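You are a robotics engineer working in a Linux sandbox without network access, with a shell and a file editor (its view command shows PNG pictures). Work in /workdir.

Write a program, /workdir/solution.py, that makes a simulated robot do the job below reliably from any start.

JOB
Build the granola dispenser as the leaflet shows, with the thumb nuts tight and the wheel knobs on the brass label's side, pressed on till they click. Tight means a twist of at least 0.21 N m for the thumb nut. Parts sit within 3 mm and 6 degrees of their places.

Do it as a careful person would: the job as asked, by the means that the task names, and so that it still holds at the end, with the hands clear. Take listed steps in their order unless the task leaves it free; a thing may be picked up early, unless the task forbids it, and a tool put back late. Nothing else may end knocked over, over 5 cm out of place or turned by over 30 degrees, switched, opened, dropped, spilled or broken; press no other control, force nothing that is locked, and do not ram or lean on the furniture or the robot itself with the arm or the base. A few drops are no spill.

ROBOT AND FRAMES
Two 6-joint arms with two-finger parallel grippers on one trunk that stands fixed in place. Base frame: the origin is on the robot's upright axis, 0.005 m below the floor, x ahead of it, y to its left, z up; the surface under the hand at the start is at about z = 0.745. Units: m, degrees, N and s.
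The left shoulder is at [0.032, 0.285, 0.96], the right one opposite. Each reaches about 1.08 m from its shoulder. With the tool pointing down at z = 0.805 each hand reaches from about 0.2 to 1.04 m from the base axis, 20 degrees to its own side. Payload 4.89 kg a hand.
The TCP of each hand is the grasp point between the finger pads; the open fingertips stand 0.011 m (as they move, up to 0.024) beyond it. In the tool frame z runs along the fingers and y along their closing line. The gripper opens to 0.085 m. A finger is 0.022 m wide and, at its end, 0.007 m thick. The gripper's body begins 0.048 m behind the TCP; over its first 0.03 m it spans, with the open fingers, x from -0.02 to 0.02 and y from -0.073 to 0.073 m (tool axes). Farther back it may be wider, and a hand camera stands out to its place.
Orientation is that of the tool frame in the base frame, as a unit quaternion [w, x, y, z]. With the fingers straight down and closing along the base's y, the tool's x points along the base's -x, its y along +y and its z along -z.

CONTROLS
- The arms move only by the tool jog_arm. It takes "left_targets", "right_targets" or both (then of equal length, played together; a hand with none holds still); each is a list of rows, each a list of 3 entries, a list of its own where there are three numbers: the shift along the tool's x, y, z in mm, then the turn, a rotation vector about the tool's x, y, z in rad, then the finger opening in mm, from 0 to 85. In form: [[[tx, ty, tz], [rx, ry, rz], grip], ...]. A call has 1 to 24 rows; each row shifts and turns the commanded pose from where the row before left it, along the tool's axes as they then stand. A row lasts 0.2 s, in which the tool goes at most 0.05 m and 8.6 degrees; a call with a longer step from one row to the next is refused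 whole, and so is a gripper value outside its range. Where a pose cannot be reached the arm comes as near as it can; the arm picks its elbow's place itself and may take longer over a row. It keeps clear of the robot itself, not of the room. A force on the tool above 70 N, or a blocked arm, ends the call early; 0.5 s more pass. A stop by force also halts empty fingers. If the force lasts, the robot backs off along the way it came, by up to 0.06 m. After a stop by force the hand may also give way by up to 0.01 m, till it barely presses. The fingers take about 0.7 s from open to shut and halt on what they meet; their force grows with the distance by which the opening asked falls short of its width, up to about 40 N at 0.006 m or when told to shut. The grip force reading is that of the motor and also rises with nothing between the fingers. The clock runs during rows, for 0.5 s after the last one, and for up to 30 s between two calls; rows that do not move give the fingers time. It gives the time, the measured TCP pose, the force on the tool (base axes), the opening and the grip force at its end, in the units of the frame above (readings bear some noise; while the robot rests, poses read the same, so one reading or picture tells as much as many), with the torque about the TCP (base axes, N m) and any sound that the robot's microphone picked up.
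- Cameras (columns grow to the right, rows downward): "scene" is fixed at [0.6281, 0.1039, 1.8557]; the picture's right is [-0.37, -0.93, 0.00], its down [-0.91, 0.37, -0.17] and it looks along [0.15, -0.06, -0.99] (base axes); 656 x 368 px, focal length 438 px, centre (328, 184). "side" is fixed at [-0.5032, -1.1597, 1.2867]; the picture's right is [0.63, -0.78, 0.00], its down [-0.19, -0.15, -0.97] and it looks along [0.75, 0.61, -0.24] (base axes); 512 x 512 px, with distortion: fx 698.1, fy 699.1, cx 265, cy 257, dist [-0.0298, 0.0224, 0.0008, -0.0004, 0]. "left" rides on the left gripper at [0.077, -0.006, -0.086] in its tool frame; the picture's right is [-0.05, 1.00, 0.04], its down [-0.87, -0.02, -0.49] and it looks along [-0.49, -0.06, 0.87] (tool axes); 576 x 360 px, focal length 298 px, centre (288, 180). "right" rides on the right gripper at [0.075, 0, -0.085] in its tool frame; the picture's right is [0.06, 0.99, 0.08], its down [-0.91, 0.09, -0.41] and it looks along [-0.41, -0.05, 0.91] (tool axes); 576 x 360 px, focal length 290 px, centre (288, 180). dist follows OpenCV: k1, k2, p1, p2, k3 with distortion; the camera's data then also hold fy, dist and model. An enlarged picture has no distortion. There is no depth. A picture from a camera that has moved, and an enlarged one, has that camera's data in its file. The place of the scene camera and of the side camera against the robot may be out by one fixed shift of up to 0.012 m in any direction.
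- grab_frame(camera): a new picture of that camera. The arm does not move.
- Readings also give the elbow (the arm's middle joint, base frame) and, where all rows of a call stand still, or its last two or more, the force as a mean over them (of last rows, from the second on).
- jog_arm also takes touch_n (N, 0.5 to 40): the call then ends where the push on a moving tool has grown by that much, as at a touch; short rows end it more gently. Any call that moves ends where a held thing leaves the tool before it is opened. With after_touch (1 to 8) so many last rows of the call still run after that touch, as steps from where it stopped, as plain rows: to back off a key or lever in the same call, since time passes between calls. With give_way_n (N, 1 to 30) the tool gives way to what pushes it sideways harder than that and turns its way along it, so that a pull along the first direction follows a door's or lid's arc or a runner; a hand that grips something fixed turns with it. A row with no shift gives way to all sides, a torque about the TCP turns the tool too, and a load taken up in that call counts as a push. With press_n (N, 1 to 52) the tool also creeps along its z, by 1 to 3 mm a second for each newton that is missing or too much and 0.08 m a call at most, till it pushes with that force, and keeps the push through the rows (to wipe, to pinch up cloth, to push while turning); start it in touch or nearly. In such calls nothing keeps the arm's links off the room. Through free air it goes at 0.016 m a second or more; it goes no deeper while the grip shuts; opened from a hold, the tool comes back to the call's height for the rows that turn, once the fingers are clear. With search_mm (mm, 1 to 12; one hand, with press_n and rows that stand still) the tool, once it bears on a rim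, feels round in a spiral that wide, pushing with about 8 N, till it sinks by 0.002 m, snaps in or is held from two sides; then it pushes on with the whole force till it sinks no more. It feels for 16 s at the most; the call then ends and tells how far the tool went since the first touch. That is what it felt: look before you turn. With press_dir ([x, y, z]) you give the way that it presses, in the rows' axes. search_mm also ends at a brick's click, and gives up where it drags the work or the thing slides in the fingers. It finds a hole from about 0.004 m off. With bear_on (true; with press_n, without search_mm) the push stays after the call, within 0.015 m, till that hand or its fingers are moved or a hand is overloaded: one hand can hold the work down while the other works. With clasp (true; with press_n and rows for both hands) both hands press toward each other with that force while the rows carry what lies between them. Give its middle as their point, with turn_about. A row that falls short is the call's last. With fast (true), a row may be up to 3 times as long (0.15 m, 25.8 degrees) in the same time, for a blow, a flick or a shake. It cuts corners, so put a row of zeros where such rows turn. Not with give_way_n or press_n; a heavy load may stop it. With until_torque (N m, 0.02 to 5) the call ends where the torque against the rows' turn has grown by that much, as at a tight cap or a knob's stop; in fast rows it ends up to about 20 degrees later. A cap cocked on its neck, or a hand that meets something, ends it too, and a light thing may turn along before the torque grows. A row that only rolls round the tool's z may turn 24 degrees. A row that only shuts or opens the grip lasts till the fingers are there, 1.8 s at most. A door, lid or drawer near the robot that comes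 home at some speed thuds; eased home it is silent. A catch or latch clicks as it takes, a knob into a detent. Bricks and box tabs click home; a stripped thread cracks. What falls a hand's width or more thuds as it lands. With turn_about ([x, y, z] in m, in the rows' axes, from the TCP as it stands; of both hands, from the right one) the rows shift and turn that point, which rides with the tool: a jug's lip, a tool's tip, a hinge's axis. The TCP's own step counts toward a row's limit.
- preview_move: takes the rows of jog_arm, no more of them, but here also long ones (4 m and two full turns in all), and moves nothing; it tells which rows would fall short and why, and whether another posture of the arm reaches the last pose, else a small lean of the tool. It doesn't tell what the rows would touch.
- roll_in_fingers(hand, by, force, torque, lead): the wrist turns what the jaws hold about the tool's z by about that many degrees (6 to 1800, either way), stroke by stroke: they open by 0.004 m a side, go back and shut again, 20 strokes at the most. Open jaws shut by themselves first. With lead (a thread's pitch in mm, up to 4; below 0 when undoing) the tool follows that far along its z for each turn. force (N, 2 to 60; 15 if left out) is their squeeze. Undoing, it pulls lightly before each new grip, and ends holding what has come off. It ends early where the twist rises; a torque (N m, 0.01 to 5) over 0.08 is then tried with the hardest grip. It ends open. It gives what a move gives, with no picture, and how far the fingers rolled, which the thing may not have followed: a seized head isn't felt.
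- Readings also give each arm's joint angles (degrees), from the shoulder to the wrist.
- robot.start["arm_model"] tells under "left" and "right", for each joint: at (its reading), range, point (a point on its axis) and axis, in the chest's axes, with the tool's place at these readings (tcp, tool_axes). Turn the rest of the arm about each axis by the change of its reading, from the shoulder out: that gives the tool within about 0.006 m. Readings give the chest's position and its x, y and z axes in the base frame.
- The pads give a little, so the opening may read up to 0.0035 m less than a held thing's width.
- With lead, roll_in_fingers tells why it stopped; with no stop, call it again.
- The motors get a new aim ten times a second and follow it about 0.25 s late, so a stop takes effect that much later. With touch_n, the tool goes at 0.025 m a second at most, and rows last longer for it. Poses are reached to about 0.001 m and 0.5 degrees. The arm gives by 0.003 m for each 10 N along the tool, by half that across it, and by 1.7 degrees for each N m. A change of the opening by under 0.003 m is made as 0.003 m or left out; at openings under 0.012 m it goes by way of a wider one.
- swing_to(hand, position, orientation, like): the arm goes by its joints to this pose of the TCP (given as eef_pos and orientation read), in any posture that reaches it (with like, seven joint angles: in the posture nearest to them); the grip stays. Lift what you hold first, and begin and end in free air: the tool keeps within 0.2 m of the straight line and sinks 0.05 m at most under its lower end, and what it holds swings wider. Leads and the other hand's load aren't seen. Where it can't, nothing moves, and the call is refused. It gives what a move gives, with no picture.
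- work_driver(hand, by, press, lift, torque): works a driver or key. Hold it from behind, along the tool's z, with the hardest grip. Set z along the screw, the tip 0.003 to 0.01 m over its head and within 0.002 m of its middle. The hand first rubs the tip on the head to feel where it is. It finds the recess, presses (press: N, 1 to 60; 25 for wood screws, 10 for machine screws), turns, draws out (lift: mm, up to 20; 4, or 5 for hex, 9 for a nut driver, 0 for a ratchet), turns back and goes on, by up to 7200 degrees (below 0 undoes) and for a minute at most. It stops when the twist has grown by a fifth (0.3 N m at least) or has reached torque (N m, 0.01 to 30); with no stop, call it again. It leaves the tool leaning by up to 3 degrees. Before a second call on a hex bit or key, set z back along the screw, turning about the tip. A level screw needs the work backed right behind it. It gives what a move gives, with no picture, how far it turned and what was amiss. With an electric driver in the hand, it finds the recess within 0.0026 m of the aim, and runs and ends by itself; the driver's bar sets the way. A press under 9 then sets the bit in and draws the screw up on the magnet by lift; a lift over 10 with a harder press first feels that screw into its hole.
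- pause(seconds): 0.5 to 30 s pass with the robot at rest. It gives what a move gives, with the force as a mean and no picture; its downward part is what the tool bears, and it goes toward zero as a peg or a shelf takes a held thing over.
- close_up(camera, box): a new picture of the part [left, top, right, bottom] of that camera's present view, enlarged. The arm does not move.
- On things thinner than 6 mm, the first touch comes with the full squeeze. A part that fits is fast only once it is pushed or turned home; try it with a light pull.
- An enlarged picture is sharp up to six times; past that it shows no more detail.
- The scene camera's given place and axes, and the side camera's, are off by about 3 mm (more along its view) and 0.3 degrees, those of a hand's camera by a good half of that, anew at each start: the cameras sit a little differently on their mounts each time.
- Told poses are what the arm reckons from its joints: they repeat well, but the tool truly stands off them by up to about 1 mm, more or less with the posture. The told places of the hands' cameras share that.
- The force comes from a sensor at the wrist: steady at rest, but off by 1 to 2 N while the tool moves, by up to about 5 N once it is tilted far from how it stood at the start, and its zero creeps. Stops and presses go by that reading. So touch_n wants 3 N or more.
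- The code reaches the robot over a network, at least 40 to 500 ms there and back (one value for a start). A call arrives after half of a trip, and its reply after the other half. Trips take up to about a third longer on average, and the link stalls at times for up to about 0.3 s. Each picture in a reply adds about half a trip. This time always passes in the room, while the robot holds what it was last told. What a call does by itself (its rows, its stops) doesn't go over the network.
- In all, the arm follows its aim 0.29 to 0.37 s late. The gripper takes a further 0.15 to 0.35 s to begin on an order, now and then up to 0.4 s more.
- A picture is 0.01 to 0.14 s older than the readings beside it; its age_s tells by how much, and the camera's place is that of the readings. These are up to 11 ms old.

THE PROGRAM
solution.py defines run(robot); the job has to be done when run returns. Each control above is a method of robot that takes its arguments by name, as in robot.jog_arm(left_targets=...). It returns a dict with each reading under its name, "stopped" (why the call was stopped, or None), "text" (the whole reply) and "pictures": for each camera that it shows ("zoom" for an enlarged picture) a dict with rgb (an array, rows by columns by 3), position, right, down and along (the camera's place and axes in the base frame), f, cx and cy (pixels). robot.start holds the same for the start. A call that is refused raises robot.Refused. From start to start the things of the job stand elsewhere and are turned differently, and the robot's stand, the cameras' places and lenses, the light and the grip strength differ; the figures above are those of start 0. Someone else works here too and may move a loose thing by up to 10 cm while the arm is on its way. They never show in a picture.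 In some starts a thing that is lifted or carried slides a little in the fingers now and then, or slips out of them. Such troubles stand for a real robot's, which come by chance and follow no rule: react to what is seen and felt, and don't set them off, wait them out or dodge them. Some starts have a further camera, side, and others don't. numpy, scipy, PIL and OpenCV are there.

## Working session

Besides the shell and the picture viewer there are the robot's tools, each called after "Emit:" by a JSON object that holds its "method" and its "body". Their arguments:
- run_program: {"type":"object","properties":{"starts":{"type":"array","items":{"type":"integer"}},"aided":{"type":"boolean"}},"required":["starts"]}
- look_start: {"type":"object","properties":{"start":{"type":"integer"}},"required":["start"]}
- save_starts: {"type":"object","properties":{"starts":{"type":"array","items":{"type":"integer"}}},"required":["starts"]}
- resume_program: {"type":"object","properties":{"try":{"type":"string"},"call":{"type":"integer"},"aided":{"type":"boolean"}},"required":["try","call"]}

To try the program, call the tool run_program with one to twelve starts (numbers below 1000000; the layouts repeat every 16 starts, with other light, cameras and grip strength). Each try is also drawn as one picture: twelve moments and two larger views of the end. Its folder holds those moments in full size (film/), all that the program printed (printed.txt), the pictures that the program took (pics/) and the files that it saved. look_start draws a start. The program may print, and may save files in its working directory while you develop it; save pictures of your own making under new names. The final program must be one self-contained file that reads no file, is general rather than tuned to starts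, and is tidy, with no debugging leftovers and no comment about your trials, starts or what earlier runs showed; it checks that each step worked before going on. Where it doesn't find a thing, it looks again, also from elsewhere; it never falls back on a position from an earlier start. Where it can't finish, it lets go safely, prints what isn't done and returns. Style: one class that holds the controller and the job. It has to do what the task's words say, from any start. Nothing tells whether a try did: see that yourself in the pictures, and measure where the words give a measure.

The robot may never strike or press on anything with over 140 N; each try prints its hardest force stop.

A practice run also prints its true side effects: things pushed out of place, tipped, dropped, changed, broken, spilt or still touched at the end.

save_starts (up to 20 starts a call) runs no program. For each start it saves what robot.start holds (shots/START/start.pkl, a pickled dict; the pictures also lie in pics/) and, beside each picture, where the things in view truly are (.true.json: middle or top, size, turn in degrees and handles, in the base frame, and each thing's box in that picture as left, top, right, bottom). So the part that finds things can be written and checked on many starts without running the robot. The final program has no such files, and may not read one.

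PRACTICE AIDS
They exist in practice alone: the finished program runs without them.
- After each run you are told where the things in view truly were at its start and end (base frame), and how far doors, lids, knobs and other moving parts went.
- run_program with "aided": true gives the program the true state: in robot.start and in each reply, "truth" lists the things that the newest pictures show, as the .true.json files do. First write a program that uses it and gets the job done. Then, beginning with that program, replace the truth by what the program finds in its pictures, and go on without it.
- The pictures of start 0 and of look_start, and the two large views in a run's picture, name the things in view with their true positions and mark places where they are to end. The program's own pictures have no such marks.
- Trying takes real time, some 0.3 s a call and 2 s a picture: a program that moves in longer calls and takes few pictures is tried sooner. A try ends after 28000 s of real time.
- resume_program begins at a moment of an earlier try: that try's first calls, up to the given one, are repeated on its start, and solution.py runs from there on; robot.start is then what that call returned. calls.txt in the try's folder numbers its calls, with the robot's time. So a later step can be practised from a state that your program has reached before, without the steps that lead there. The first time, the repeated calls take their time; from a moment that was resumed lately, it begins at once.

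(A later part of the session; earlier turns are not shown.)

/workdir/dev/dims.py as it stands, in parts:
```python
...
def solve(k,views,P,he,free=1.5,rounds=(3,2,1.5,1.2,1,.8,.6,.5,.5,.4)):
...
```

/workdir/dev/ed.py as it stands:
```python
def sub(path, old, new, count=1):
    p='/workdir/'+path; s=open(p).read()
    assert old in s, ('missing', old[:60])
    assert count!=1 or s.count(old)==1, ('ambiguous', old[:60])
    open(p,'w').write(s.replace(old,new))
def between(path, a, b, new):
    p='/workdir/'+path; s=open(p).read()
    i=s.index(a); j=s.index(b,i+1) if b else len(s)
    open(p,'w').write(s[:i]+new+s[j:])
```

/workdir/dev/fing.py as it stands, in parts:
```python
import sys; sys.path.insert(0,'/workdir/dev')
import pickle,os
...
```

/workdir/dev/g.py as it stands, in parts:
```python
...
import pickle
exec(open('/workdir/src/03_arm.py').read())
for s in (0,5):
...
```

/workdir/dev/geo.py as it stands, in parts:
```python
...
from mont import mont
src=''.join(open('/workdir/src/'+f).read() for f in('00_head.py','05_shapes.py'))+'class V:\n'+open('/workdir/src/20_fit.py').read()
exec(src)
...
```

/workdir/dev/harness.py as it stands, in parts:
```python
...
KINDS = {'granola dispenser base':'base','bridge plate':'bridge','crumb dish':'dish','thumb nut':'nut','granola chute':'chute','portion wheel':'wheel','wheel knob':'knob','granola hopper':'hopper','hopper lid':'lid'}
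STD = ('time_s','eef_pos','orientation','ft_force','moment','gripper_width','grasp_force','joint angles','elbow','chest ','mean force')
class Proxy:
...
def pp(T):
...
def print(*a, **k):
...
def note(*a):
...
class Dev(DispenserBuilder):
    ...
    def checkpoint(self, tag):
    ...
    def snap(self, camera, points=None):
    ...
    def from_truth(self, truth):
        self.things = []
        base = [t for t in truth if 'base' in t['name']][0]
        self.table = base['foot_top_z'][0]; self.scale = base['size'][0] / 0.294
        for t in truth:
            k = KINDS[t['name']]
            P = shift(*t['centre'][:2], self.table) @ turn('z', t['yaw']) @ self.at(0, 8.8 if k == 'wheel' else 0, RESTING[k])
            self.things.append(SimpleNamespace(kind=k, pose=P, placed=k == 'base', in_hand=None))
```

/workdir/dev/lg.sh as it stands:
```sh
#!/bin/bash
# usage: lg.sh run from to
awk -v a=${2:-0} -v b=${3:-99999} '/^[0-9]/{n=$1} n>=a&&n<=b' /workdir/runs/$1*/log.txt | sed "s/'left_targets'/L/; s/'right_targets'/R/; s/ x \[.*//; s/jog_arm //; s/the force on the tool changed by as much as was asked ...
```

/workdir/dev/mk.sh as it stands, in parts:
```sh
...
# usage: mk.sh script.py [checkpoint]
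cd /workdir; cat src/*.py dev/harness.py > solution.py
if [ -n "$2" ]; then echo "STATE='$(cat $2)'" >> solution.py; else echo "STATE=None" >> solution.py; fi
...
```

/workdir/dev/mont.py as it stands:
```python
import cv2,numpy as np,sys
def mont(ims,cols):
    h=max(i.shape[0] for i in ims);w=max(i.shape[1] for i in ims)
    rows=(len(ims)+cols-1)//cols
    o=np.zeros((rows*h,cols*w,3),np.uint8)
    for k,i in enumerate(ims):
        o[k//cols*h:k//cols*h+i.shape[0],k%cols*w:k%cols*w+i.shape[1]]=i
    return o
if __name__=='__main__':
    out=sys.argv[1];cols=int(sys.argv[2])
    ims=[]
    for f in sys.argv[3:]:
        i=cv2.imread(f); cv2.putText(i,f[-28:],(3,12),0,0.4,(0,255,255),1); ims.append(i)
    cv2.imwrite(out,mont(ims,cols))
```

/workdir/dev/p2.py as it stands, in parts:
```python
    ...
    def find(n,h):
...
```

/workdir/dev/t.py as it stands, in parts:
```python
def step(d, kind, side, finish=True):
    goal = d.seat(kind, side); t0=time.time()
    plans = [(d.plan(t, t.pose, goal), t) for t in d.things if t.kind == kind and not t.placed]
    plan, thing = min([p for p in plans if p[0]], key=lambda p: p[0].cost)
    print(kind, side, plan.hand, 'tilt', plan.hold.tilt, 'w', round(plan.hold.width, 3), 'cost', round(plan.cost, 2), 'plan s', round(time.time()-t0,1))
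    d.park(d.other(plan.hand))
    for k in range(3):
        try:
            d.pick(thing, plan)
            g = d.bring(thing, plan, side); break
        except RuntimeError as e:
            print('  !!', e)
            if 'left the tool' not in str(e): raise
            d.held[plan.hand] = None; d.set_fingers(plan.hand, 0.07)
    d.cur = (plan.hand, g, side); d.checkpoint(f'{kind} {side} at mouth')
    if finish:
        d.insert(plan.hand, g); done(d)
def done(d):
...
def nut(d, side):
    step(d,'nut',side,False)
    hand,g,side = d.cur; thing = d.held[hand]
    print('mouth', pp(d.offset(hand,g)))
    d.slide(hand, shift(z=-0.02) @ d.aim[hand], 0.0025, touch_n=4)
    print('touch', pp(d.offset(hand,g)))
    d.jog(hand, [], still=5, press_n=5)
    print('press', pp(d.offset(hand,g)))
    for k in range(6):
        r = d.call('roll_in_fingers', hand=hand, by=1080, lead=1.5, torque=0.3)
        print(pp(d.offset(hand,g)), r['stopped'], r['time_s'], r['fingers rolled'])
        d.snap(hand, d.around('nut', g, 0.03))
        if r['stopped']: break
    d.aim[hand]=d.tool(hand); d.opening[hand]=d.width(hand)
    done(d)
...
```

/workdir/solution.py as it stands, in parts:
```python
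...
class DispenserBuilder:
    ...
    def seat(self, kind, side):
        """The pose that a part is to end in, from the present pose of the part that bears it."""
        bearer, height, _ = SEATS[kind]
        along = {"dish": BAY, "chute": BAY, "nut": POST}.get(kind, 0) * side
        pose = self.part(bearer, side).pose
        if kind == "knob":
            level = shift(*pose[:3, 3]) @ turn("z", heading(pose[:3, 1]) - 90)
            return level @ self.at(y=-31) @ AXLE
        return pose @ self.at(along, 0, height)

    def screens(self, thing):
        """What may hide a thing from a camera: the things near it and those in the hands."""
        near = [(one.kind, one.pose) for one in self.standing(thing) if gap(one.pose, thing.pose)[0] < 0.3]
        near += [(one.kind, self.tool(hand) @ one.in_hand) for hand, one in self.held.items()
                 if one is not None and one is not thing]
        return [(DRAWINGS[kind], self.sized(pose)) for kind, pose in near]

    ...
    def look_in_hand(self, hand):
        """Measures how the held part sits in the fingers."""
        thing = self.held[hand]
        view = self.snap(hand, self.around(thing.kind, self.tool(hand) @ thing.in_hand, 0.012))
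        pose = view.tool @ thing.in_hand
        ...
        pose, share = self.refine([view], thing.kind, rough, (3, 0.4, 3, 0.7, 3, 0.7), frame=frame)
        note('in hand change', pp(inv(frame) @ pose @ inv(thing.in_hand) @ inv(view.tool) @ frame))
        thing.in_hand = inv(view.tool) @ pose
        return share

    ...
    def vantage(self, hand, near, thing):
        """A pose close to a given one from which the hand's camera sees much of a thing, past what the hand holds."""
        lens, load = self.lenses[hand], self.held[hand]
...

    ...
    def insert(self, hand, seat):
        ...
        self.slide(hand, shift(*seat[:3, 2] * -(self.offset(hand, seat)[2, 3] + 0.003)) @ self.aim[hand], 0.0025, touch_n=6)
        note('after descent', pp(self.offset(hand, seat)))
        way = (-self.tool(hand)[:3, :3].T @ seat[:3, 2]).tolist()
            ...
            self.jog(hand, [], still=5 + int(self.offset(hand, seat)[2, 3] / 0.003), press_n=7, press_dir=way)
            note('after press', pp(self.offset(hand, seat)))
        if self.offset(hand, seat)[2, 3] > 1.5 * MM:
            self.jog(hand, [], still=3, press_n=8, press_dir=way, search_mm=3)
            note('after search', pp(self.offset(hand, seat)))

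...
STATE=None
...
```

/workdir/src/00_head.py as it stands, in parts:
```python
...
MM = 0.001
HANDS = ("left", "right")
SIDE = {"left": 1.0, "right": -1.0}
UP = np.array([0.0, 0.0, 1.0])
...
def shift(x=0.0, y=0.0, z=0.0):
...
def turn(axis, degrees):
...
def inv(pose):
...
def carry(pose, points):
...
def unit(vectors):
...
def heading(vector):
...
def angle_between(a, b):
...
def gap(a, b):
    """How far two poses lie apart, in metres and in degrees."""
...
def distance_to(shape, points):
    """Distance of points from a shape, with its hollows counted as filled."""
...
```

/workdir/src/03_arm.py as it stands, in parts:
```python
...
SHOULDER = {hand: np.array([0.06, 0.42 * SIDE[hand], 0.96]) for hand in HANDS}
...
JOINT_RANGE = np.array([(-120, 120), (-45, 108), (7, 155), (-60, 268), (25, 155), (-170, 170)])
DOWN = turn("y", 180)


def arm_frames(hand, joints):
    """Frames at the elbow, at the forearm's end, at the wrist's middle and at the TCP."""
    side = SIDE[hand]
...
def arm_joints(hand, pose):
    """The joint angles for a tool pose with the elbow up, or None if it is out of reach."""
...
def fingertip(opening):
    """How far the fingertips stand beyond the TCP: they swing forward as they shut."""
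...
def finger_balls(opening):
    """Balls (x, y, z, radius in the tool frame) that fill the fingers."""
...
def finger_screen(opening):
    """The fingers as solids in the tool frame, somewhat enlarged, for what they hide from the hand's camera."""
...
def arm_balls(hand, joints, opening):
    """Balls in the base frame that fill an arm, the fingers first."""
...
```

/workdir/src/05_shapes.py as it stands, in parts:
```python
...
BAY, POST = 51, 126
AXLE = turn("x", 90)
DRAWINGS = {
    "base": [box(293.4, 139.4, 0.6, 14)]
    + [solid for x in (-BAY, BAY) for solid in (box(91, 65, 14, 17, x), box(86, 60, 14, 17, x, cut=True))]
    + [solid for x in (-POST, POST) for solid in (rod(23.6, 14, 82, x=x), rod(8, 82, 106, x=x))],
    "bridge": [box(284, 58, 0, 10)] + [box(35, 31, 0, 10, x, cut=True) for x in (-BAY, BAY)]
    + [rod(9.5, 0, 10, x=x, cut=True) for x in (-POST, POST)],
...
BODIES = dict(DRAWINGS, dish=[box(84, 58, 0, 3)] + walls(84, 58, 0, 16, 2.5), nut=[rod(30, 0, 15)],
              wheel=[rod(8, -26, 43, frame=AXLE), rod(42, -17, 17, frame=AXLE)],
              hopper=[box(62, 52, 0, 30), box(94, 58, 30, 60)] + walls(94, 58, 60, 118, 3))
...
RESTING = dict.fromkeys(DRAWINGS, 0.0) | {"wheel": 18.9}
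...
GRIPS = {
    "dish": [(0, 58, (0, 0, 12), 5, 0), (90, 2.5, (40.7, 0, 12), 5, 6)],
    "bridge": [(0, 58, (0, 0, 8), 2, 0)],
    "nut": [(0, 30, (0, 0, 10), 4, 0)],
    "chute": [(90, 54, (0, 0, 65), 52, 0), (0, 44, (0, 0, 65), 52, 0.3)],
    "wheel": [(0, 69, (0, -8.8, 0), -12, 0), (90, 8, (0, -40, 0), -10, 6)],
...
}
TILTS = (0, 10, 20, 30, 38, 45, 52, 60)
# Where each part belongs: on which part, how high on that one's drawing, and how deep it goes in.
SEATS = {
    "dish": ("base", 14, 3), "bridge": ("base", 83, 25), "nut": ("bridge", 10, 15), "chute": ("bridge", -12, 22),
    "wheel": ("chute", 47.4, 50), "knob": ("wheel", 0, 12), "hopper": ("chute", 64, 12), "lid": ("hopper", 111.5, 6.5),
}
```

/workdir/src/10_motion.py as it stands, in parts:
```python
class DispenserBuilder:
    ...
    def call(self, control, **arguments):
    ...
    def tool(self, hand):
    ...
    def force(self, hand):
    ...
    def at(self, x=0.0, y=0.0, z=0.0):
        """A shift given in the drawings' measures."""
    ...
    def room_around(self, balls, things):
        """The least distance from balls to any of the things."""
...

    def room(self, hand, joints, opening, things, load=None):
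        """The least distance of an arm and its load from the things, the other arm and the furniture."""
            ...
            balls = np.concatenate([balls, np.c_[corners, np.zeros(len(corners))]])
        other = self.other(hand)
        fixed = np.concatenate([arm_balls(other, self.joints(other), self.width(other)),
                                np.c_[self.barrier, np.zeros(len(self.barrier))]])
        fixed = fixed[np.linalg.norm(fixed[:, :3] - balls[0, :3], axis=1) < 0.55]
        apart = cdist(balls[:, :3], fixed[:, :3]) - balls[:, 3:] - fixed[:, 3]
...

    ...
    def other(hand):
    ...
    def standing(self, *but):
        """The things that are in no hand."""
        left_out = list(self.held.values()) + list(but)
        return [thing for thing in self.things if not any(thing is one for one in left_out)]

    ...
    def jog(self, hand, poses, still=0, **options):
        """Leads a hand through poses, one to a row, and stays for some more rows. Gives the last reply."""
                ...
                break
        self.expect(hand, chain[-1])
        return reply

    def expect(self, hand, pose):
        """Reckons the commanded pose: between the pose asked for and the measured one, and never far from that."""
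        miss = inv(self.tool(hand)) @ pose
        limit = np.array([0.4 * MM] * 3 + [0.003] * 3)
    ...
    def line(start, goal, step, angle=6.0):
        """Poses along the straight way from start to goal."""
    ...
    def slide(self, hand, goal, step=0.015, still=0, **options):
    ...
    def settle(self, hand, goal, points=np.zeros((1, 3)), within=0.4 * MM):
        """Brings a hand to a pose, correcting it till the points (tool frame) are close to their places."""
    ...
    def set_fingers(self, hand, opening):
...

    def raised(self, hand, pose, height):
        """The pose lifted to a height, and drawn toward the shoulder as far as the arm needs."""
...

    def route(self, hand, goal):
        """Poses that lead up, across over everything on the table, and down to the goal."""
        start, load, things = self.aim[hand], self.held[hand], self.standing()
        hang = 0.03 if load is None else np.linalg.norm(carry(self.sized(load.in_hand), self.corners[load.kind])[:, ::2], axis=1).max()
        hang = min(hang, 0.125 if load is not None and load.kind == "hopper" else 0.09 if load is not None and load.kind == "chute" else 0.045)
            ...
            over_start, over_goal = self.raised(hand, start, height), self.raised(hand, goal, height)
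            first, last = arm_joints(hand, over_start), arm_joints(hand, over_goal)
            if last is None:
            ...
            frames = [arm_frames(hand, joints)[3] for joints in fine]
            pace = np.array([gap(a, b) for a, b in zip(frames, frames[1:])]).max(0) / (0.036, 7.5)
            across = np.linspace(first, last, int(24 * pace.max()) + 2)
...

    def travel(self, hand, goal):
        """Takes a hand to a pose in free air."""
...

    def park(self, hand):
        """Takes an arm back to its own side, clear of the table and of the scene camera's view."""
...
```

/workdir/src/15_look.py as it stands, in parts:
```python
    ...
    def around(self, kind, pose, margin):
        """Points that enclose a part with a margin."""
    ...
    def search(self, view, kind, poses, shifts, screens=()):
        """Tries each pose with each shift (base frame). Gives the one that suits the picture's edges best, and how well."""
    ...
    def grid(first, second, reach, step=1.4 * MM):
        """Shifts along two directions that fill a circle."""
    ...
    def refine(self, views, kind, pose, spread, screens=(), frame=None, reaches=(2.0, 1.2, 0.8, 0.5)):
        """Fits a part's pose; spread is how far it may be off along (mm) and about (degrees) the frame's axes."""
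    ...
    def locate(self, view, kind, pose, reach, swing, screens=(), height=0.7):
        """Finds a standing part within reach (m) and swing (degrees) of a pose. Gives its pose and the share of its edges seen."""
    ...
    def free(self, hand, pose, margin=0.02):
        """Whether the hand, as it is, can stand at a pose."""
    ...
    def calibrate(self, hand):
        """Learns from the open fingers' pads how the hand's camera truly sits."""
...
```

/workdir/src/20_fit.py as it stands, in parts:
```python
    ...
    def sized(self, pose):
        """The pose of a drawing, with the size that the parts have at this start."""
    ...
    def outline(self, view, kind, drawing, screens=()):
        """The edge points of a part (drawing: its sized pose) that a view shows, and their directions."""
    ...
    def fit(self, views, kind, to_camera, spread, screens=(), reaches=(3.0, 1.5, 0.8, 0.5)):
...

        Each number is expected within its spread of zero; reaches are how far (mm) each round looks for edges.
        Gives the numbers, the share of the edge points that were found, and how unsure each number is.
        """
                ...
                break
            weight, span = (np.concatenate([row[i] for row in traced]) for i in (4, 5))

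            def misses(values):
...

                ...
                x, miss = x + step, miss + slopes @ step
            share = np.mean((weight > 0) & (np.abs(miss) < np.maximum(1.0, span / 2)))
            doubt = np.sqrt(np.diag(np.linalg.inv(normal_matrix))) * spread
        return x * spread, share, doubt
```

```bash
cd /workdir; python3 - <<'E'
import sys; sys.path.insert(0,'dev')
from ed import *
sub('dev/harness.py',"'chest ','mean force')","'chest ','mean force','joints allow')")
# worst-direction share
sub('src/20_fit.py',"""            weight, span = (np.concatenate([row[i] for row in traced]) for i in (4, 5))
""","""            normals, weight, span = (np.concatenate([row[i] for row in traced]) for i in (3, 4, 5))
""")
sub('src/20_fit.py',"""            share = np.mean((weight > 0) & (np.abs(miss) < np.maximum(1.0, span / 2)))
""","""            met = normals[(weight > 0) & (np.abs(miss) < np.maximum(1.0, span / 2))]
            share = np.linalg.eigvals(np.linalg.solve(normals.T @ normals + np.eye(2), met.T @ met)).real.min()
""")
sub('src/20_fit.py',"the share of the edge points that were found, and how unsure each number is.","the share of edge points found in the worst direction, and how unsure each number is.")
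between('src/10_motion.py','        hang = 0.03 if load is None','            first, last = arm_joints','''        lowest = finger_balls(self.width(hand))[:, :3]
        if load is not None:
            lowest = np.concatenate([lowest, carry(self.sized(load.in_hand), self.corners[load.kind])])
        best, best_room = None, -np.inf
        for height in self.table + np.array([0.14, 0.19, 0.24, 0.31, 0.37]):
            over_start, over_goal = (self.raised(hand, pose, height - carry(pose, lowest)[:, 2].min()) for pose in (start, goal))
''')
between('src/10_motion.py','    def raised(','    def route','''    def raised(self, hand, pose, lift):
        """The pose lifted, and drawn toward the shoulder as far as the arm needs for that."""
        inward = unit((SHOULDER[hand] - pose[:3, 3]) * [1, 1, 0])
        for back in np.arange(0, 0.2 if lift > 0 else 0, 0.01):
            lifted = shift(*(back * inward + lift * UP)) @ pose
            joints = arm_joints(hand, lifted)
            if joints is not None and joints[2] > 20:
                return lifted
        return pose

''')
sub('src/10_motion.py',"(0.036, 7.5)","(0.044, 8.0)")
E
cat > src/30_plan.py <<'E'

    # ------------------------------------------------------------------------------- planning

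    def holds(self, kind):
        """The ways to hold a part, each with the tool's pose in the part's frame."""
        tilts = sorted({sign * tilt for tilt in TILTS for sign in (-1, 1)}, key=abs)
        for (spin, width, middle, lowest, cost), flip, tilt in itertools.product(GRIPS[kind], (0, 180), tilts):
            if flip and not any(middle[:2]):
                continue
            width, middle, lowest = (np.multiply(value, self.scale * MM) for value in (width, middle, lowest))
            pose = turn("z", spin + flip) @ turn("y", tilt) @ DOWN
            pad = carry(pose @ shift(z=fingertip(width)), PAD)
            pose[2, 3] = lowest - pad[:, 2].min()
            pose[:2, 3] = middle[:2] - pad[np.abs(pad[:, 2] + pose[2, 3] - middle[2]) < 2 * MM, :2].mean(0)
            yield SimpleNamespace(pose=pose, width=width, tilt=tilt, cost=cost, middle=middle)

    @staticmethod
    def twists(kind, seated):
        """The turns that leave a part as good as it was."""
        if kind == "wheel":
            return [turn("y", angle) for angle in (range(-60, 61, 10) if seated else [0])]
        return [turn("z", angle) for angle in range(0, 360, 15 if kind in ("nut", "knob") else 180)]

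    def effort(self, hand, pose, opening, things):
        """What it costs to come in to a pose along the tool's axis; infinite where it can't be done."""
        way = []
        for back in (0, 0.035, APPROACH):
            way.append(arm_joints(hand, pose @ shift(z=-back)))
            if way[-1] is None or abs(way[-1][5]) > 160:
                return np.inf
        least = 0.1
        for joints in way:
            least = min(least, self.room(hand, joints, opening, things, alone=True))
            if least < 1.0 * MM:
                return np.inf
        elbow = min(joints[2] for joints in way)
        return (max(0, 6 - least / MM) * 0.6 + max(0, 30 - elbow) * 0.12 + abs(way[0][5]) / 300
                + (angle_between(pose[:3, 2], -UP) / 45) ** 2)

    def grasp(self, hand, hold, thing, pose, seated=False):
        """The best way for a hand to have a thing at a pose with a given hold."""
        best = SimpleNamespace(hand=hand, hold=hold, pose=pose, twist=None, cost=np.inf)
        others = self.standing(thing)
        for twist in self.twists(thing.kind, seated):
            things = others + [SimpleNamespace(kind=thing.kind, pose=pose @ twist)]
            cost = hold.cost / 2 + self.effort(hand, pose @ twist @ hold.pose, min(hold.width + SLACK, 0.085), things)
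            if cost < best.cost:
                best.twist, best.cost = twist, cost
        return best

    def grasps(self, thing, pose, seated=False):
        """One grasp for each hand and hold, always in the same order."""
        grasps = [self.grasp(hand, hold, thing, pose, seated) for hand in HANDS for hold in self.holds(thing.kind)]
        for grasp in grasps:
            grasp.cost += 0.4 * self.parked(grasp.hand)
            if seated and (grasp.hold.cost >= 6 or thing.kind == "nut" and grasp.hold.tilt):
                grasp.cost = np.inf
        return grasps

    def spots(self, thing):
        """Free places on the table to set a thing down, the roomiest and nearest first."""
        points = self.ground + (self.table + 0.005) * UP
        room = np.min([distance_to(BODIES[one.kind], carry(inv(self.sized(one.pose)), points + height * UP))
                       for one in self.standing(thing) for height in (0, 0.07)], axis=0)
        room -= np.linalg.norm(self.corners[thing.kind][:, :2], axis=1).max() if thing.kind != "bridge" else 0.04
        merit = np.minimum(room, 0.06) - 0.1 * np.linalg.norm(points[:, :2] - [0.62, 0], axis=1)
        chosen = []
        for point in points[np.argsort(-merit)][np.sort(-merit) < 0.03]:
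            if all(np.linalg.norm(point - other) > 0.07 for other in chosen):
                chosen.append(point)
        return [shift(*point[:2], self.table) @ turn("z", angle) @ self.at(z=RESTING[thing.kind]) for point in chosen[:10]
                for angle in range(0, {"wheel": 360, "nut": 1, "knob": 1}.get(thing.kind, 180), 15)]

    def fits(self, thing, pose, margin=0.012):
        """Whether a thing could stand at a pose without touching others."""
        corners = carry(self.sized(pose), self.corners[thing.kind])
        return self.room_around(np.c_[corners, np.zeros(len(corners))], self.standing(thing)) > margin

    def plan(self, things, seat):
        """Chooses a thing and the grasps to take and to leave it: at its seat, or on the table for a better hold."""
        ends = self.grasps(things[0], seat, seated=True)
        starts = [self.grasps(thing, thing.pose) for thing in things]
        plans = [(take.cost + 2 * leave.cost, thing, take, leave)
                 for thing, takes in zip(things, starts) for take, leave in zip(takes, ends)]
        if min(plan[0] for plan in plans) > 12:
            for thing, takes in zip(things, starts):
                best_takes, best_ends = (sorted((one for one in some if one.cost < np.inf), key=lambda one: one.cost)[:3]
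                                         for some in (takes, ends))
                for spot in (spot for spot in self.spots(thing) if best_takes and best_ends and self.fits(thing, spot)):
                    onward = min(self.grasp(end.hand, end.hold, thing, spot).cost + 2 * end.cost for end in best_ends)
                    for take in best_takes if onward < np.inf else ():
                        leave = self.grasp(take.hand, take.hold, thing, spot)
                        plans.append((take.cost + leave.cost + onward + 2, thing, take, leave))
        cost, *plan = min(plans, key=lambda plan: plan[0])
        note('plan cost', round(cost, 2), plan[1].hand, 'tilt', plan[1].hold.tilt, 'w', round(plan[1].hold.width, 3), 'costs', plan[1].cost, plan[2].cost, 'direct', plan[2].pose is seat)
        if cost == np.inf:
            raise RuntimeError(f"no arm can bring a {things[0].kind} to its place")
        return plan
E
cat > src/40_job.py <<'E'

    # ------------------------------------------------------------------------------- handling

    def part(self, kind, side=0):
        """The part of that kind that sits on one side (-1 or 1) of the dispenser, or None."""
        return next((thing for thing in self.things if thing.kind == kind and thing.side in (0, side)), None)

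    def seat(self, kind, side):
        """The pose that a part is to end in, from the present pose of the part that bears it."""
        bearer, height, _ = SEATS[kind]
        along = {"dish": BAY, "chute": BAY, "nut": POST}.get(kind, 0) * side
        pose = self.part(bearer, side).pose
        if kind == "knob":
            pose = shift(*pose[:3, 3]) @ turn("z", heading(pose[:3, 1]) - 90) @ AXLE
        return pose @ self.at(along, 0, height)

    def screens(self, thing):
        """What may hide a thing from a camera: the things near it and those in the hands."""
        near = [(one.kind, one.pose) for one in self.standing(thing) if gap(one.pose, thing.pose)[0] < 0.3]
        near += [(one.kind, self.tool(hand) @ one.in_hand) for hand, one in self.held.items()
                 if one is not None and one is not thing]
        return [((BODIES if kind == "hopper" else DRAWINGS)[kind], self.sized(pose)) for kind, pose in near]

    def look_at(self, hand, thing, reach, swing):
        """Corrects a thing's pose by the hand's camera. Tells whether it is there."""
        view = self.snap(hand, self.around(thing.kind, thing.pose, reach + 0.004))
        pose, share = self.locate(view, thing.kind, thing.pose, reach, swing, self.screens(thing))
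        note('look', thing.kind, 'moved', pp(inv(thing.pose) @ pose))
        if share > SEEN:
            thing.pose = pose
        return share > SEEN

    def look_in_hand(self, hand):
        """Measures how the held part sits in the fingers."""
        thing = self.held[hand]
        view = self.snap(hand, self.around(thing.kind, self.tool(hand) @ thing.in_hand, 0.012))
        pose = view.tool @ thing.in_hand
        frame = view.tool @ shift(*carry(thing.in_hand, thing.hold.middle))
        poses = [frame @ turn("y", angle) @ inv(frame) @ pose for angle in sorted(range(-12, 13, 2), key=abs)]
        rough, _ = self.search(view, thing.kind, poses, self.grid(frame[:3, 0], frame[:3, 2], 0.01))
        pose, share = self.refine([view], thing.kind, rough, (3, 0.4, 3, 0.7, 3, 0.7), frame=frame)
        note('in hand change', pp(inv(frame) @ pose @ inv(thing.in_hand) @ inv(view.tool) @ frame))
        if share < SEEN:
            raise RuntimeError(f"the {thing.kind} doesn't sit well in the fingers")
        thing.in_hand = inv(view.tool) @ pose

    def back_off(self, hand):
        self.slide(hand, self.aim[hand] @ shift(z=-APPROACH), 0.012, still=1)

    def pick(self, thing, grasp):
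        hand, hold = grasp.hand, grasp.hold
        thing.pose = thing.pose @ grasp.twist
        self.park(self.other(hand))
        self.opening[hand] = min(hold.width + SLACK, 0.085)
        self.travel(hand, thing.pose @ hold.pose @ shift(z=-APPROACH))
        thing.lost = True
        if not self.look_at(hand, thing, 0.012, 8):
            raise RuntimeError(f"the {thing.kind} isn't where it was")
        above, goal = self.aim[hand], thing.pose @ hold.pose
        self.slide(hand, goal @ shift(z=-0.045))
        if not self.slide(hand, goal, 0.005, still=1, touch_n=5)["stopped"] and self.look_at(hand, thing, 0.004, 3):
            if gap(self.tool(hand), thing.pose @ hold.pose)[0] > 1.5 * MM:
                self.slide(hand, thing.pose @ hold.pose, 0.003, touch_n=5)
            self.set_fingers(hand, 0)
            note('width', self.width(hand), hold.width)
            if -3.5 * MM < self.width(hand) - hold.width < 2.5 * MM and self.width(hand) > 0.7 * MM:
                thing.in_hand, thing.hold, thing.lost, thing.side = inv(hold.pose), hold, False, None
                self.held[hand] = thing
                return
            self.set_fingers(hand, hold.width + SLACK)
        self.slide(hand, above, 0.012)
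        raise RuntimeError(f"the fingers missed the {thing.kind}")

    def vantage(self, hand, near, thing):
        """A pose close to a given one from which the hand's camera sees much of a thing, past what the hand holds."""
        lens, load = self.lenses[hand], self.held[hand]
        best, best_merit = near, -1.0
        for way, bearing, up in [(0, 0, 0)] + list(itertools.product((0.04, 0.08, 0.12), range(0, 360, 45), (0, 0.04))):
            pose = shift(*turn("z", heading(near[:3, 1]) + bearing)[:2, 0] * way, up) @ near
            screens = [(finger_screen(self.width(hand)), pose)]
            if load is not None:
                screens.append((BODIES[load.kind], pose @ self.sized(load.in_hand)))
            view = SimpleNamespace(pose=pose @ self.mount[hand], f=lens["f"], centre=np.array([lens["cx"], lens["cy"]]),
                                   size=np.array(lens["rgb"].shape[1::-1]), screens=screens)
            merit = len(self.outline(view, thing.kind, self.sized(thing.pose))[0]) * (1 - 2.5 * (way + up))
            if merit > best_merit and self.free(hand, pose, 0.012):
                best, best_merit = pose, merit
        return best

    def bring(self, grasp, side):
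        """Brings the held part to the mouth of its seat. Gives the seat."""
        hand, thing = grasp.hand, self.held[grasp.hand]
        bearer, depth = self.part(SEATS[thing.kind][0], side), SEATS[thing.kind][2] * self.scale * MM

        def before_seat(way):
            return self.seat(thing.kind, side) @ shift(z=depth + way) @ grasp.twist @ inv(thing.in_hand)

        self.travel(hand, self.vantage(hand, before_seat(0.025), bearer))
        if not self.look_at(hand, bearer, 0.005, 3):
            raise RuntimeError(f"the {bearer.kind} isn't where it was")
        self.look_in_hand(hand)
        self.travel(hand, before_seat(0.025))
        self.settle(hand, before_seat(0.004), carry(self.sized(thing.in_hand), self.corners[thing.kind]), 0.7 * MM)
        return self.seat(thing.kind, side)

    def short(self, hand, seat):
        """How far the held part still is from being home."""
        return (inv(seat) @ self.tool(hand) @ self.held[hand].in_hand)[2, 3]

    def advance(self, hand, seat, way, **options):
        return self.slide(hand, shift(*-way * seat[:3, 2]) @ self.aim[hand], 0.0025 if way > 0 else 0.006, **options)

    def insert(self, hand, seat):
        """Eases the held part into its seat, feeling round for the opening if it sticks. Tells whether it is home."""
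        home = min(SEATS[self.held[hand].kind][2] / 2, 2.5) * MM
        way = (-self.tool(hand)[:3, :3].T @ seat[:3, 2]).tolist()
        note('at mouth', pp(inv(seat) @ self.tool(hand) @ self.held[hand].in_hand))
        self.advance(hand, seat, self.short(hand, seat) + 0.003, touch_n=6)
        note('after descent', pp(inv(seat) @ self.tool(hand) @ self.held[hand].in_hand))
        if self.short(hand, seat) > home:
            self.jog(hand, [], still=5 + int(self.short(hand, seat) / 0.003), press_n=7, press_dir=way)
            note('after press', pp(inv(seat) @ self.tool(hand) @ self.held[hand].in_hand))
        if self.short(hand, seat) > home:
            self.jog(hand, [], still=3, press_n=8, press_dir=way, search_mm=3)
            note('after search', pp(inv(seat) @ self.tool(hand) @ self.held[hand].in_hand))
        return self.short(hand, seat) < home

    def release(self, hand):
        thing, self.held[hand] = self.held[hand], None
        thing.pose = self.tool(hand) @ thing.in_hand
        self.set_fingers(hand, thing.hold.width + SLACK)
        self.back_off(hand)

    def set_down(self, grasp):
        """Sets the held part on the table."""
        hand, thing = grasp.hand, self.held[grasp.hand]
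        self.travel(hand, shift(z=0.025) @ grasp.pose @ grasp.twist @ inv(thing.in_hand))
        self.advance(hand, grasp.pose, 0.03, touch_n=4)
        self.release(hand)
        thing.pose = grasp.pose @ grasp.twist

    def put_in(self, grasp, side):
        """Puts the held part into its seat, and sees that it stays there."""
        hand, thing = grasp.hand, self.held[grasp.hand]
        for _ in range(3):
            seat = self.bring(grasp, side)
            if {"nut": self.screw_on, "knob": self.slip_on}.get(thing.kind, self.insert)(hand, seat):
                break
            self.advance(hand, seat, self.short(hand, seat) - SEATS[thing.kind][2] * MM - 0.025)
        else:
            raise RuntimeError(f"the {thing.kind} doesn't go in")
        self.release(hand)
        thing.lost = not self.look_at(hand, thing, 0.004, 3)
        note('result', pp(inv(seat) @ thing.pose))
        if thing.lost:
            raise RuntimeError(f"the {thing.kind} didn't stay in its place")
        thing.side = side

    def screw_on(self, hand, seat):
        self.advance(hand, seat, 0.02, touch_n=4)
        note('touch', self.short(hand, seat))
        self.jog(hand, [], still=5, press_n=5)
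        note('press', self.short(hand, seat))
        for k in range(6):
            r = self.call('roll_in_fingers', hand=hand, by=1800, lead=1.5, torque=0.3)
            note('rolled', self.short(hand, seat))
            if r['stopped']:
                break
        self.aim[hand], self.opening[hand] = self.tool(hand), self.width(hand)
        return True

    def slip_on(self, hand, seat):
        return True

    def add(self, kind, side):
        """Adds one part to the dispenser."""
        for _ in range(6):
            try:
                for thing in self.things:
                    if thing.lost:
                        self.find(thing)
                seat = self.seat(kind, side)
                thing, take, leave = self.plan([one for one in self.things if one.kind == kind and one.side is None], seat)
                self.pick(thing, take)
                if leave.pose is seat:
                    return self.put_in(leave, side)
                self.set_down(leave)
            except RuntimeError as trouble:
                print(trouble)
                if any(self.held.values()):
                    raise
        raise RuntimeError(f"the {kind} couldn't be put in")
E
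python3 - <<'E'
import sys; sys.path.insert(0,'/workdir/dev')
from ed import *
sub('src/03_arm.py','''DOWN = turn("y", 180)
''','''DOWN = turn("y", 180)
PAD = np.array([(x, 0, -z) for x in range(-11, 12) for z in range(38)]) * MM  # a pad's face, from its tip
APPROACH = 0.08  # the hand comes in along its axis from this far
SLACK = 0.014  # the fingers open this much wider than a part
''')
sub('src/05_shapes.py','TILTS = (','SEEN = 0.45  # a part counts as seen when this share of its edges is found\nTILTS = (')
sub('src/05_shapes.py','"knob": ("wheel", 0, 12)','"knob": ("wheel", 31, 12)')
sub('src/10_motion.py','things, load=None):','things, load=None, alone=False):')
between('src/10_motion.py','        other = self.other(hand)\n        fixed','        fixed = fixed[np.linalg','''        fixed, other = np.c_[self.barrier, np.zeros(len(self.barrier))], self.other(hand)
        if not alone:
            fixed = np.concatenate([fixed, arm_balls(other, self.joints(other), self.width(other))])
''')
between('src/10_motion.py','    def park(',None,'''    def parked(self, hand):
        return gap(self.tool(hand), REST[hand])[0] < 0.02

    def park(self, hand):
        """Takes an arm back to its own side, clear of the table and of the scene camera's view."""
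        if not self.parked(hand):
            self.travel(hand, REST[hand])
''')
sub('src/03_arm.py','PAD = np','REST = {hand: shift(0.27, 0.74 * SIDE[hand], 1.08) @ turn("z", 60 * SIDE[hand]) @ DOWN for hand in HANDS}\nPAD = np')
# short straight ways, and slips
sub('src/10_motion.py','''        lowest = finger_balls(self.width(hand))[:, :3]
''','''        straight = self.line(start, goal, 0.02)
        if gap(start, goal)[0] < 0.15 and all(self.free(hand, pose, 0.008) for pose in straight):
            return straight
        lowest = finger_balls(self.width(hand))[:, :3]
''')
sub('src/10_motion.py','''        self.expect(hand, chain[-1])
''','''        self.expect(hand, chain[-1])
        load = self.held[hand]
        if load is not None and ("left the tool" in reply["text"] or self.width(hand) < load.hold.width - 5 * MM):
            load.pose, load.lost, self.held[hand] = self.tool(hand) @ load.in_hand, True, None
            raise RuntimeError(f"the {load.kind} slipped out of the fingers")
''')
sub('dev/harness.py',"""            self.things.append(SimpleNamespace(kind=k, pose=P, placed=k == 'base', in_hand=None))""","""            self.things.append(SimpleNamespace(kind=k, pose=P, side=0 if k == 'base' else None, lost=False, in_hand=None))
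    def find_true(self, thing):
        for h in HANDS: self.park(h)
        truth = self.call('grab_frame', camera='scene')['truth']
        t = min((t for t in truth if KINDS[t['name']] == thing.kind), key=lambda t: np.linalg.norm(t['centre'][:2] - thing.pose[:2, 3]))
        print('  refound', t, 'was', pp(thing.pose))
        thing.pose = shift(*t['centre'][:2], self.table) @ turn('z', t['yaw']) @ self.at(0, 8.8 if thing.kind == 'wheel' else 0, RESTING[thing.kind]); thing.lost = False""")
sub('src/10_motion.py',"if not any(thing is one for one in left_out)]","if not thing.lost and not any(thing is one for one in left_out)]")
E
cat > dev/j1.py <<'E'
def quick(robot):
    Dev.find = Dev.find_true
    d = Dev(robot, STATE)
    if STATE: return d
    for h in HANDS: d.calibrate(h); d.park(h)
    r = d.call('grab_frame', camera='scene'); d.from_truth(r['truth'])
    return d
def add(d, kind, side):
    d.add(kind, side); print(kind, side, 'done', d.state['time_s']); d.checkpoint(f'{kind} {side} done')
E
cat > dev/r.py <<'E'
def slip_on(d, hand, g):
    d.cur=(hand,g); d.checkpoint('knob at mouth')
    for k in range(11):
        r = d.advance(hand, g, 0.002, still=2)
        d.snap(hand, d.around('wheel', d.part('wheel',1).pose, 0.03))
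        print('step', pp(inv(g)@d.tool(hand)@d.held[hand].in_hand), d.force(hand), r.get('heard'))
        if np.linalg.norm(d.force(hand))>9: break
    raise SystemExit
def run(robot):
    Dev.slip_on = slip_on
    d = quick(robot)
    add(d,'bridge',0)
    if d.things[0].pose[1,3] < -0.1:
        add(d,'nut',1); add(d,'chute',1); add(d,'hopper',1); add(d,'lid',1)
    else:
        add(d,'chute',1); add(d,'wheel',1)
        try: add(d,'knob',1)
        except SystemExit: pass
E
cat dev/j1.py dev/r.py > dev/t.py; dev/mk.sh dev/t.py
```

```text
(no output)
```

Emit:
{"method": "run_program", "body": {"starts": [4,15], "aided": true}}

```text
start 4: the program ran to its end; ended at 427 s after 108 calls; force stops 0; side effects: none; picture: runs/017_start4/film.png
truly, at the start (base frame, m): granola dispenser base middle [0.849, -0.152, 0.787], turned -91.0 degrees; bridge plate middle [0.701, -0.1, 0.741], turned -98.0 degrees; crumb dish middle [0.75, 0.097, 0.744], turned -6.0 degrees; granola chute middle [0.999, 0.194, 0.773], turned -7.0 degrees; portion wheel middle [0.77, 0.21, 0.754], turned -98.0 degrees; granola hopper middle [1.033, -0.188, 0.793], turned -5.0 degrees; hopper lid middle [0.868, 0.098, 0.749], turned -29.0 degrees; crumb dish middle [0.689, -0.353, 0.744], turned -54.0 degrees; granola chute middle [0.926, -0.536, 0.773], turned -177.0 degrees; portion wheel middle [0.803, -0.468, 0.754], turned -73.0 degrees; granola hopper middle [0.945, -0.36, 0.793], turned 145.0 degrees; hopper lid middle [0.785, -0.369, 0.749], turned -105.0 degrees; thumb nut middle [0.686, 0.168, 0.743], turned -135.0 degrees; wheel knob middle [0.616, -0.395, 0.747], turned -108.0 degrees; thumb nut middle [0.89, 0.265, 0.743], turned 155.0 degrees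; wheel knob middle [0.754, -0.521, 0.747], turned -159.0 degrees
truly, at the end (base frame, m): granola dispenser base middle [0.849, -0.151, 0.787], turned -91.0 degrees; bridge plate middle [0.849, -0.152, 0.822], turned -91.0 degrees; crumb dish middle [0.75, 0.097, 0.744], turned -6.0 degrees; granola chute middle [0.999, 0.194, 0.773], turned -7.0 degrees; portion wheel middle [0.77, 0.21, 0.754], turned -98.0 degrees; granola hopper middle [1.033, -0.188, 0.793], turned -5.0 degrees; hopper lid middle [0.868, 0.098, 0.749], turned -29.0 degrees; crumb dish middle [0.689, -0.353, 0.744], turned -54.0 degrees; granola chute middle [0.85, -0.103, 0.842], turned -91.0 degrees; portion wheel middle [0.803, -0.468, 0.754], turned -73.0 degrees; granola hopper middle [0.85, -0.102, 0.924], turned -91.0 degrees; hopper lid middle [0.85, -0.102, 0.987], turned -91.0 degrees; thumb nut middle [0.851, -0.03, 0.834], turned 40.0 degrees; wheel knob middle [0.616, -0.395, 0.747], turned -108.0 degrees; thumb nut middle [0.89, 0.265, 0.743], turned 155.0 degrees; wheel knob middle [0.754, -0.521, 0.747], turned -159.0 degrees
bridge 0 done 52.5
nut 1 done 265.9
chute 1 done 297.9
hopper 1 done 395.1
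lid 1 done 426.2

start 15: the program crashed; ended at 148 s after 69 calls; force stops 0; side effects: gd knob0 is still touched; picture: runs/017_start15/film.png
truly, at the start (base frame, m): granola dispenser base middle [0.817, -0.075, 0.792], turned -94.0 degrees; bridge plate middle [0.642, -0.092, 0.744], turned -96.0 degrees; crumb dish middle [0.725, 0.233, 0.747], turned 106.0 degrees; granola chute middle [0.784, 0.358, 0.777], turned -100.0 degrees; portion wheel middle [0.873, 0.268, 0.758], turned -131.0 degrees; granola hopper middle [0.953, 0.161, 0.798], turned -16.0 degrees; hopper lid middle [0.834, 0.161, 0.752], turned -117.0 degrees; crumb dish middle [0.713, -0.621, 0.747], turned -164.0 degrees; granola chute middle [1.038, -0.267, 0.777], turned -10.0 degrees; portion wheel middle [0.865, -0.459, 0.758], turned -71.0 degrees; granola hopper middle [0.966, -0.18, 0.798], turned 124.0 degrees; hopper lid middle [0.75, -0.304, 0.752], turned 27.0 degrees; thumb nut middle [0.746, 0.145, 0.746], turned 62.0 degrees; wheel knob middle [0.9, 0.335, 0.751], turned -94.0 degrees; thumb nut middle [0.66, -0.426, 0.746], turned 164.0 degrees; wheel knob middle [0.659, -0.375, 0.751], turned 102.0 degrees
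truly, at the end (base frame, m): granola dispenser base middle [0.817, -0.075, 0.792], turned -94.0 degrees; bridge plate middle [0.818, -0.074, 0.828], turned -94.0 degrees; crumb dish middle [0.725, 0.233, 0.747], turned 106.0 degrees; granola chute middle [0.822, -0.023, 0.849], turned -94.0 degrees; portion wheel middle [0.815, -0.023, 0.858], turned -94.0 degrees; granola hopper middle [0.953, 0.161, 0.798], turned -16.0 degrees; hopper lid middle [0.834, 0.161, 0.752], turned -117.0 degrees; crumb dish middle [0.713, -0.621, 0.747], turned -164.0 degrees; granola chute middle [1.038, -0.267, 0.777], turned -10.0 degrees; portion wheel middle [0.865, -0.459, 0.758], turned -71.0 degrees; granola hopper middle [0.966, -0.18, 0.798], turned 124.0 degrees; hopper lid middle [0.75, -0.304, 0.752], turned 27.0 degrees; thumb nut middle [0.746, 0.145, 0.746], turned 62.0 degrees; wheel knob middle [0.822, -0.109, 0.896], turned 86.0 degrees; thumb nut middle [0.66, -0.426, 0.746], turned 164.0 degrees; wheel knob middle [0.659, -0.375, 0.751], turned 102.0 degrees
bridge 0 done 48.2
chute 1 done 92.5
wheel 1 done 124.7
the knob doesn't sit well in the fingers
Traceback (most recent call last):
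  File "solution.py", line 1138, in run
    try: add(d,'knob',1)
         ~~~^^^^^^^^^^^^
  File "solution.py", line 1121, in add
    d.add(kind, side); print(kind, side, 'done', d.state['time_s']); d.checkpoint(f'{kind} {side} done')
    ~~~~~^^^^^^^^^^^^
  File "solution.py", line 1025, in add
    return self.put_in(leave, side)
           ~~~~~~~~~~~^^^^^^^^^^^^^
  File "solution.py", line 985, in put_in
    seat = self.bring(grasp, side)
  File "solution.py", line 940, in bring
    self.look_in_hand(hand)
    ~~~~~~~~~~~~~~~~~^^^^^^
  File "solution.py", line 883, in look_in_hand
    raise RuntimeError(f"the {thing.kind} doesn't sit well in the fingers")
RuntimeError: the knob doesn't sit well in the fingers
```

```bash
cd /workdir; W=330 dev/lg.sh 017_start4 | grep -e roll -e '# touch' -e '# press' -e 'after' -e 'at mouth' -e result -e 'plan cost' -e heard -e 'in hand'; grep -h -o "fit [a-z]* .* share [0-9.]*" runs/017_start4/log.txt | awk '{printf "%s %s, ",$2,$NF}'; echo; dev/lg.sh 017_start15 56; python3 dev/mont.py v/a.jpg 2 $(ls runs/017_start15/f_*.jpg | tail -4)
```

```text
   # plan cost 1.95 right tilt 0 w 0.056 costs 0.6208354100237315 0.6649763177377075 direct True
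   # in hand change [-0.4 -0.1 -0.5 | -0.02 0.02 0.00]
   # at mouth [0.1 0.2 28.1 | 0.19 0.02 -179.93]
   # after descent [-0.2 0.6 10.0 | 0.19 0.02 -179.93]
   # after press [-0.2 0.6 10.0 | 0.19 0.02 -179.93]
   # after search [1.5 0.8 0.3 | 0.19 0.02 179.83]
   # result [1.0 0.3 0.3 | 0.19 0.03 179.88]
   # plan cost 3.74 right tilt 0 w 0.029 costs 0.014103381073055404 1.8624068074117175 direct True
   # in hand change [0.5 -0.1 -0.1 | -0.04 0.04 -0.00]
   # touch 0.007687329009514011
   # press 0.007687329009514011
37 roll_in_fingers {hand: right, by: 1800, lead: 1.5, torque: 0.3} 148.0 r [0.8523, -0.0305, 0.8581] F[0.1, 0.5, 0.1] M[-0.09, 0.0, 0.0] w0.042 g0.0 fingers rolled: 1050.0 | strokes: 7
   # rolled 0.0042991387270435305
38 roll_in_fingers {hand: right, by: 1800, lead: 1.5, torque: 0.3} 214.7 r [0.8512, -0.0304, 0.8552] F[-0.5, 0.4, 0.4] M[-0.05, -0.07, 0.0] w0.042 g0.0 fingers rolled: 900.0 | strokes: 6
   # rolled 0.0013995974275106161
39 roll_in_fingers {hand: right, by: 1800, lead: 1.5, torque: 0.3} 262.0 r [0.8514, -0.0301, 0.8543] F[-0.1, 0.3, 0.3] M[-0.05, -0.01, 0.0] w0.042 g0.0 fingers rolled: 361.0 | strokes: 5 | stopped: the twist at the wrist rose to the torque asked for
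   # rolled 0.0004797921899686551
   # result [0.4 -0.0 -0.0 | 0.35 -1.14 -63.85]
   # plan cost 0.33 right tilt 0 w 0.052 costs 0.2351624175851134 0.046479126041664064 direct True
   # in hand change [0.4 -0.0 -0.1 | 0.16 -0.06 -0.01]
   # at mouth [-0.3 -0.1 25.6 | -0.11 -0.36 -179.93]
   # after descent [0.3 -0.2 -0.3 | 0.01 -0.13 -179.93]
   # result [0.2 -0.1 -0.8 | 0.02 -0.13 -179.93]
   # plan cost 1.23 right tilt -20 w 0.056 costs 0.3029520732008852 0.4658696011898379 direct True
   # in hand change [0.4 -0.1 -0.5 | -0.02 0.14 -0.12]
   # at mouth [-0.0 0.3 15.4 | -0.07 -0.12 -179.98]
   # after descent [0.0 0.5 12.5 | -0.21 -0.13 179.91]
   # after press [0.9 0.5 12.3 | -0.15 0.12 -180.00]
   # after search [-0.4 -0.7 11.8 | -0.26 0.44 -179.36]
   # in hand change [-0.1 0.0 -0.0 | 0.01 0.29 0.03]
   # at mouth [-0.5 0.1 15.9 | -0.00 0.00 -179.85]
   # after descent [-0.5 0.5 12.3 | -0.08 -0.08 -179.87]
   # after press [0.1 0.6 12.1 | -0.16 0.16 -179.88]
   # after search [-1.9 1.0 12.0 | -0.05 0.33 178.57]
   # in hand change [-0.1 0.0 -0.0 | 0.03 0.29 0.01]
   # at mouth [0.1 -0.0 15.4 | -0.09 0.21 180.00]
   # after descent [0.2 0.4 0.8 | -0.17 0.13 179.98]
   # result [-0.0 0.1 0.5 | -0.16 0.12 -179.88]
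   # plan cost 5.1 right tilt -20 w 0.039 costs 1.6878222869058777 1.7077383984881793 direct True
   # in hand change [-0.2 0.1 -0.0 | -0.13 0.04 0.19]
   # at mouth [0.0 0.3 10.1 | 0.13 0.17 -179.88]
   # after descent [0.1 0.1 0.1 | 0.11 0.04 -179.79]
   # result [-0.1 0.1 -0.4 | 0.10 0.04 -179.85]
pads 0.90, pads 0.89, bridge 0.90, bridge 0.87, base 0.67, bridge 0.95, bridge 0.91, nut 0.84, nut 0.91, bridge 0.78, nut 0.96, nut 0.87, chute 0.77, chute 0.75, bridge 0.70, chute 0.84, chute 0.68, hopper 0.86, hopper 0.88, chute 0.77, hopper 0.83, chute 0.76, hopper 0.79, chute 0.77, hopper 0.78, hopper 0.71, lid 0.80, lid 0.70, hopper 0.84, lid 0.58, lid 0.68, 
56 {L: 23, touch_n: 6} 120.2 l [0.8149, -0.0217, 0.8648] F[-1.3, 0.5, 4.5] M[-0.02, 0.0, 0.03] w0.0688 g38.5 
   # after descent [-0.2 0.1 0.6 | 0.29 0.14 0.16]
57 {L: 2} 122.3 l [0.8149, -0.0217, 0.8648] F[-0.8, 0.1, 0.3] M[0.01, -0.11, 0.03] w0.0835 g0.1 
58 {L: 8} 124.7 l [0.8163, -0.008, 0.9408] F[-0.9, 0.2, -0.3] M[-0.03, -0.11, 0.02] w0.0835 g0.0 
59 close_up left, box: [200, 100, 363, 202]}  3.53 times; it has an f, cx and cy of its own
   # fit wheel [59] share 0.81 [823.7 -23.3 857.3 | 0.14 0.07 -93.90]
   # look wheel moved [0.1 0.3 -0.5 | 0.00 0.00 -0.14]
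   # result [-0.1 0.4 0.2 | 0.29 0.14 0.02]
   # wheel 1 done 124.7
   # checkpoint 59 wheel 1 done
   # plan cost 3.04 left tilt 60 w 0.034 costs 2.0282306320636 0.5081307697255872 direct True
60 {L: 20} 132.2 l [0.8869, 0.4091, 0.805] F[-1.4, 0.6, -0.4] M[-0.03, -0.04, 0.14] w0.0483 g0.1 
   # travel miss [0.9 -1.3 -0.2 | -0.30 0.08 0.05]
61 close_up left, box: [202, 107, 363, 208]}  3.56 times; it has an f, cx and cy of its own
   # fit knob [61] share 0.97 [901.1 334.7 738.4 | -0.00 -0.00 101.00]
   # look knob moved [-0.5 -1.0 -0.6 | -0.00 -0.00 0.00]
62 {L: 3} 133.8 l [0.892, 0.3783, 0.7868] F[-0.9, 1.2, -0.5] M[-0.09, -0.02, 0.07] w0.0483 g0.0 
63 {L: 10, touch_n: 5} 136.7 l [0.8996, 0.3406, 0.7627] F[-1.2, 1.4, -1.0] M[-0.18, -0.05, 0.08] w0.0483 g0.1 
64 close_up left, box: [175, 176, 395, 313]}  2.62 times; it has an f, cx and cy of its own
   # fit knob [64] share 0.93 [901.0 334.2 738.4 | -0.00 -0.00 101.00]
   # look knob moved [-0.5 0.2 -0.0 | 0.00 -0.00 0.00]
65 {L: 2} 138.7 l [0.8996, 0.3407, 0.7628] F[-1.3, 1.2, -0.8] M[-0.16, -0.06, 0.11] w0.0323 g37.2 
   # width 0.0323 0.034
66 {L: 24} 144.7 l [0.8457, -0.0124, 0.9624] F[-0.3, 0.7, -0.6] M[-0.07, -0.04, -0.01] w0.0323 g37.5 
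67 {L: 10} 147.5 l [0.8094, -0.1085, 0.902] F[-0.4, -0.1, 0.2] M[0.05, -0.04, 0.03] w0.0323 g37.8 
   # travel miss [0.9 -1.1 1.2 | -0.31 -0.04 0.10]
68 close_up left, box: [300, 45, 576, 217]}  2.09 times; it has an f, cx and cy of its own
   # fit wheel [68] share 0.74 [824.4 -22.4 857.3 | 0.14 0.07 -93.18]
   # look wheel moved [-0.9 0.7 0.0 | -0.00 0.00 0.73]
69 close_up left, box: [191, 178, 381, 296]}  3.03 times; it has an f, cx and cy of its own
   # fit knob [69] share 0.35 [839.5 -110.4 889.1 | 1.67 -78.69 -5.50]
   # in hand change [-3.2 -0.0 5.3 | 0.00 11.25 -0.00]
   # the knob doesnt sit well in the fingers
```

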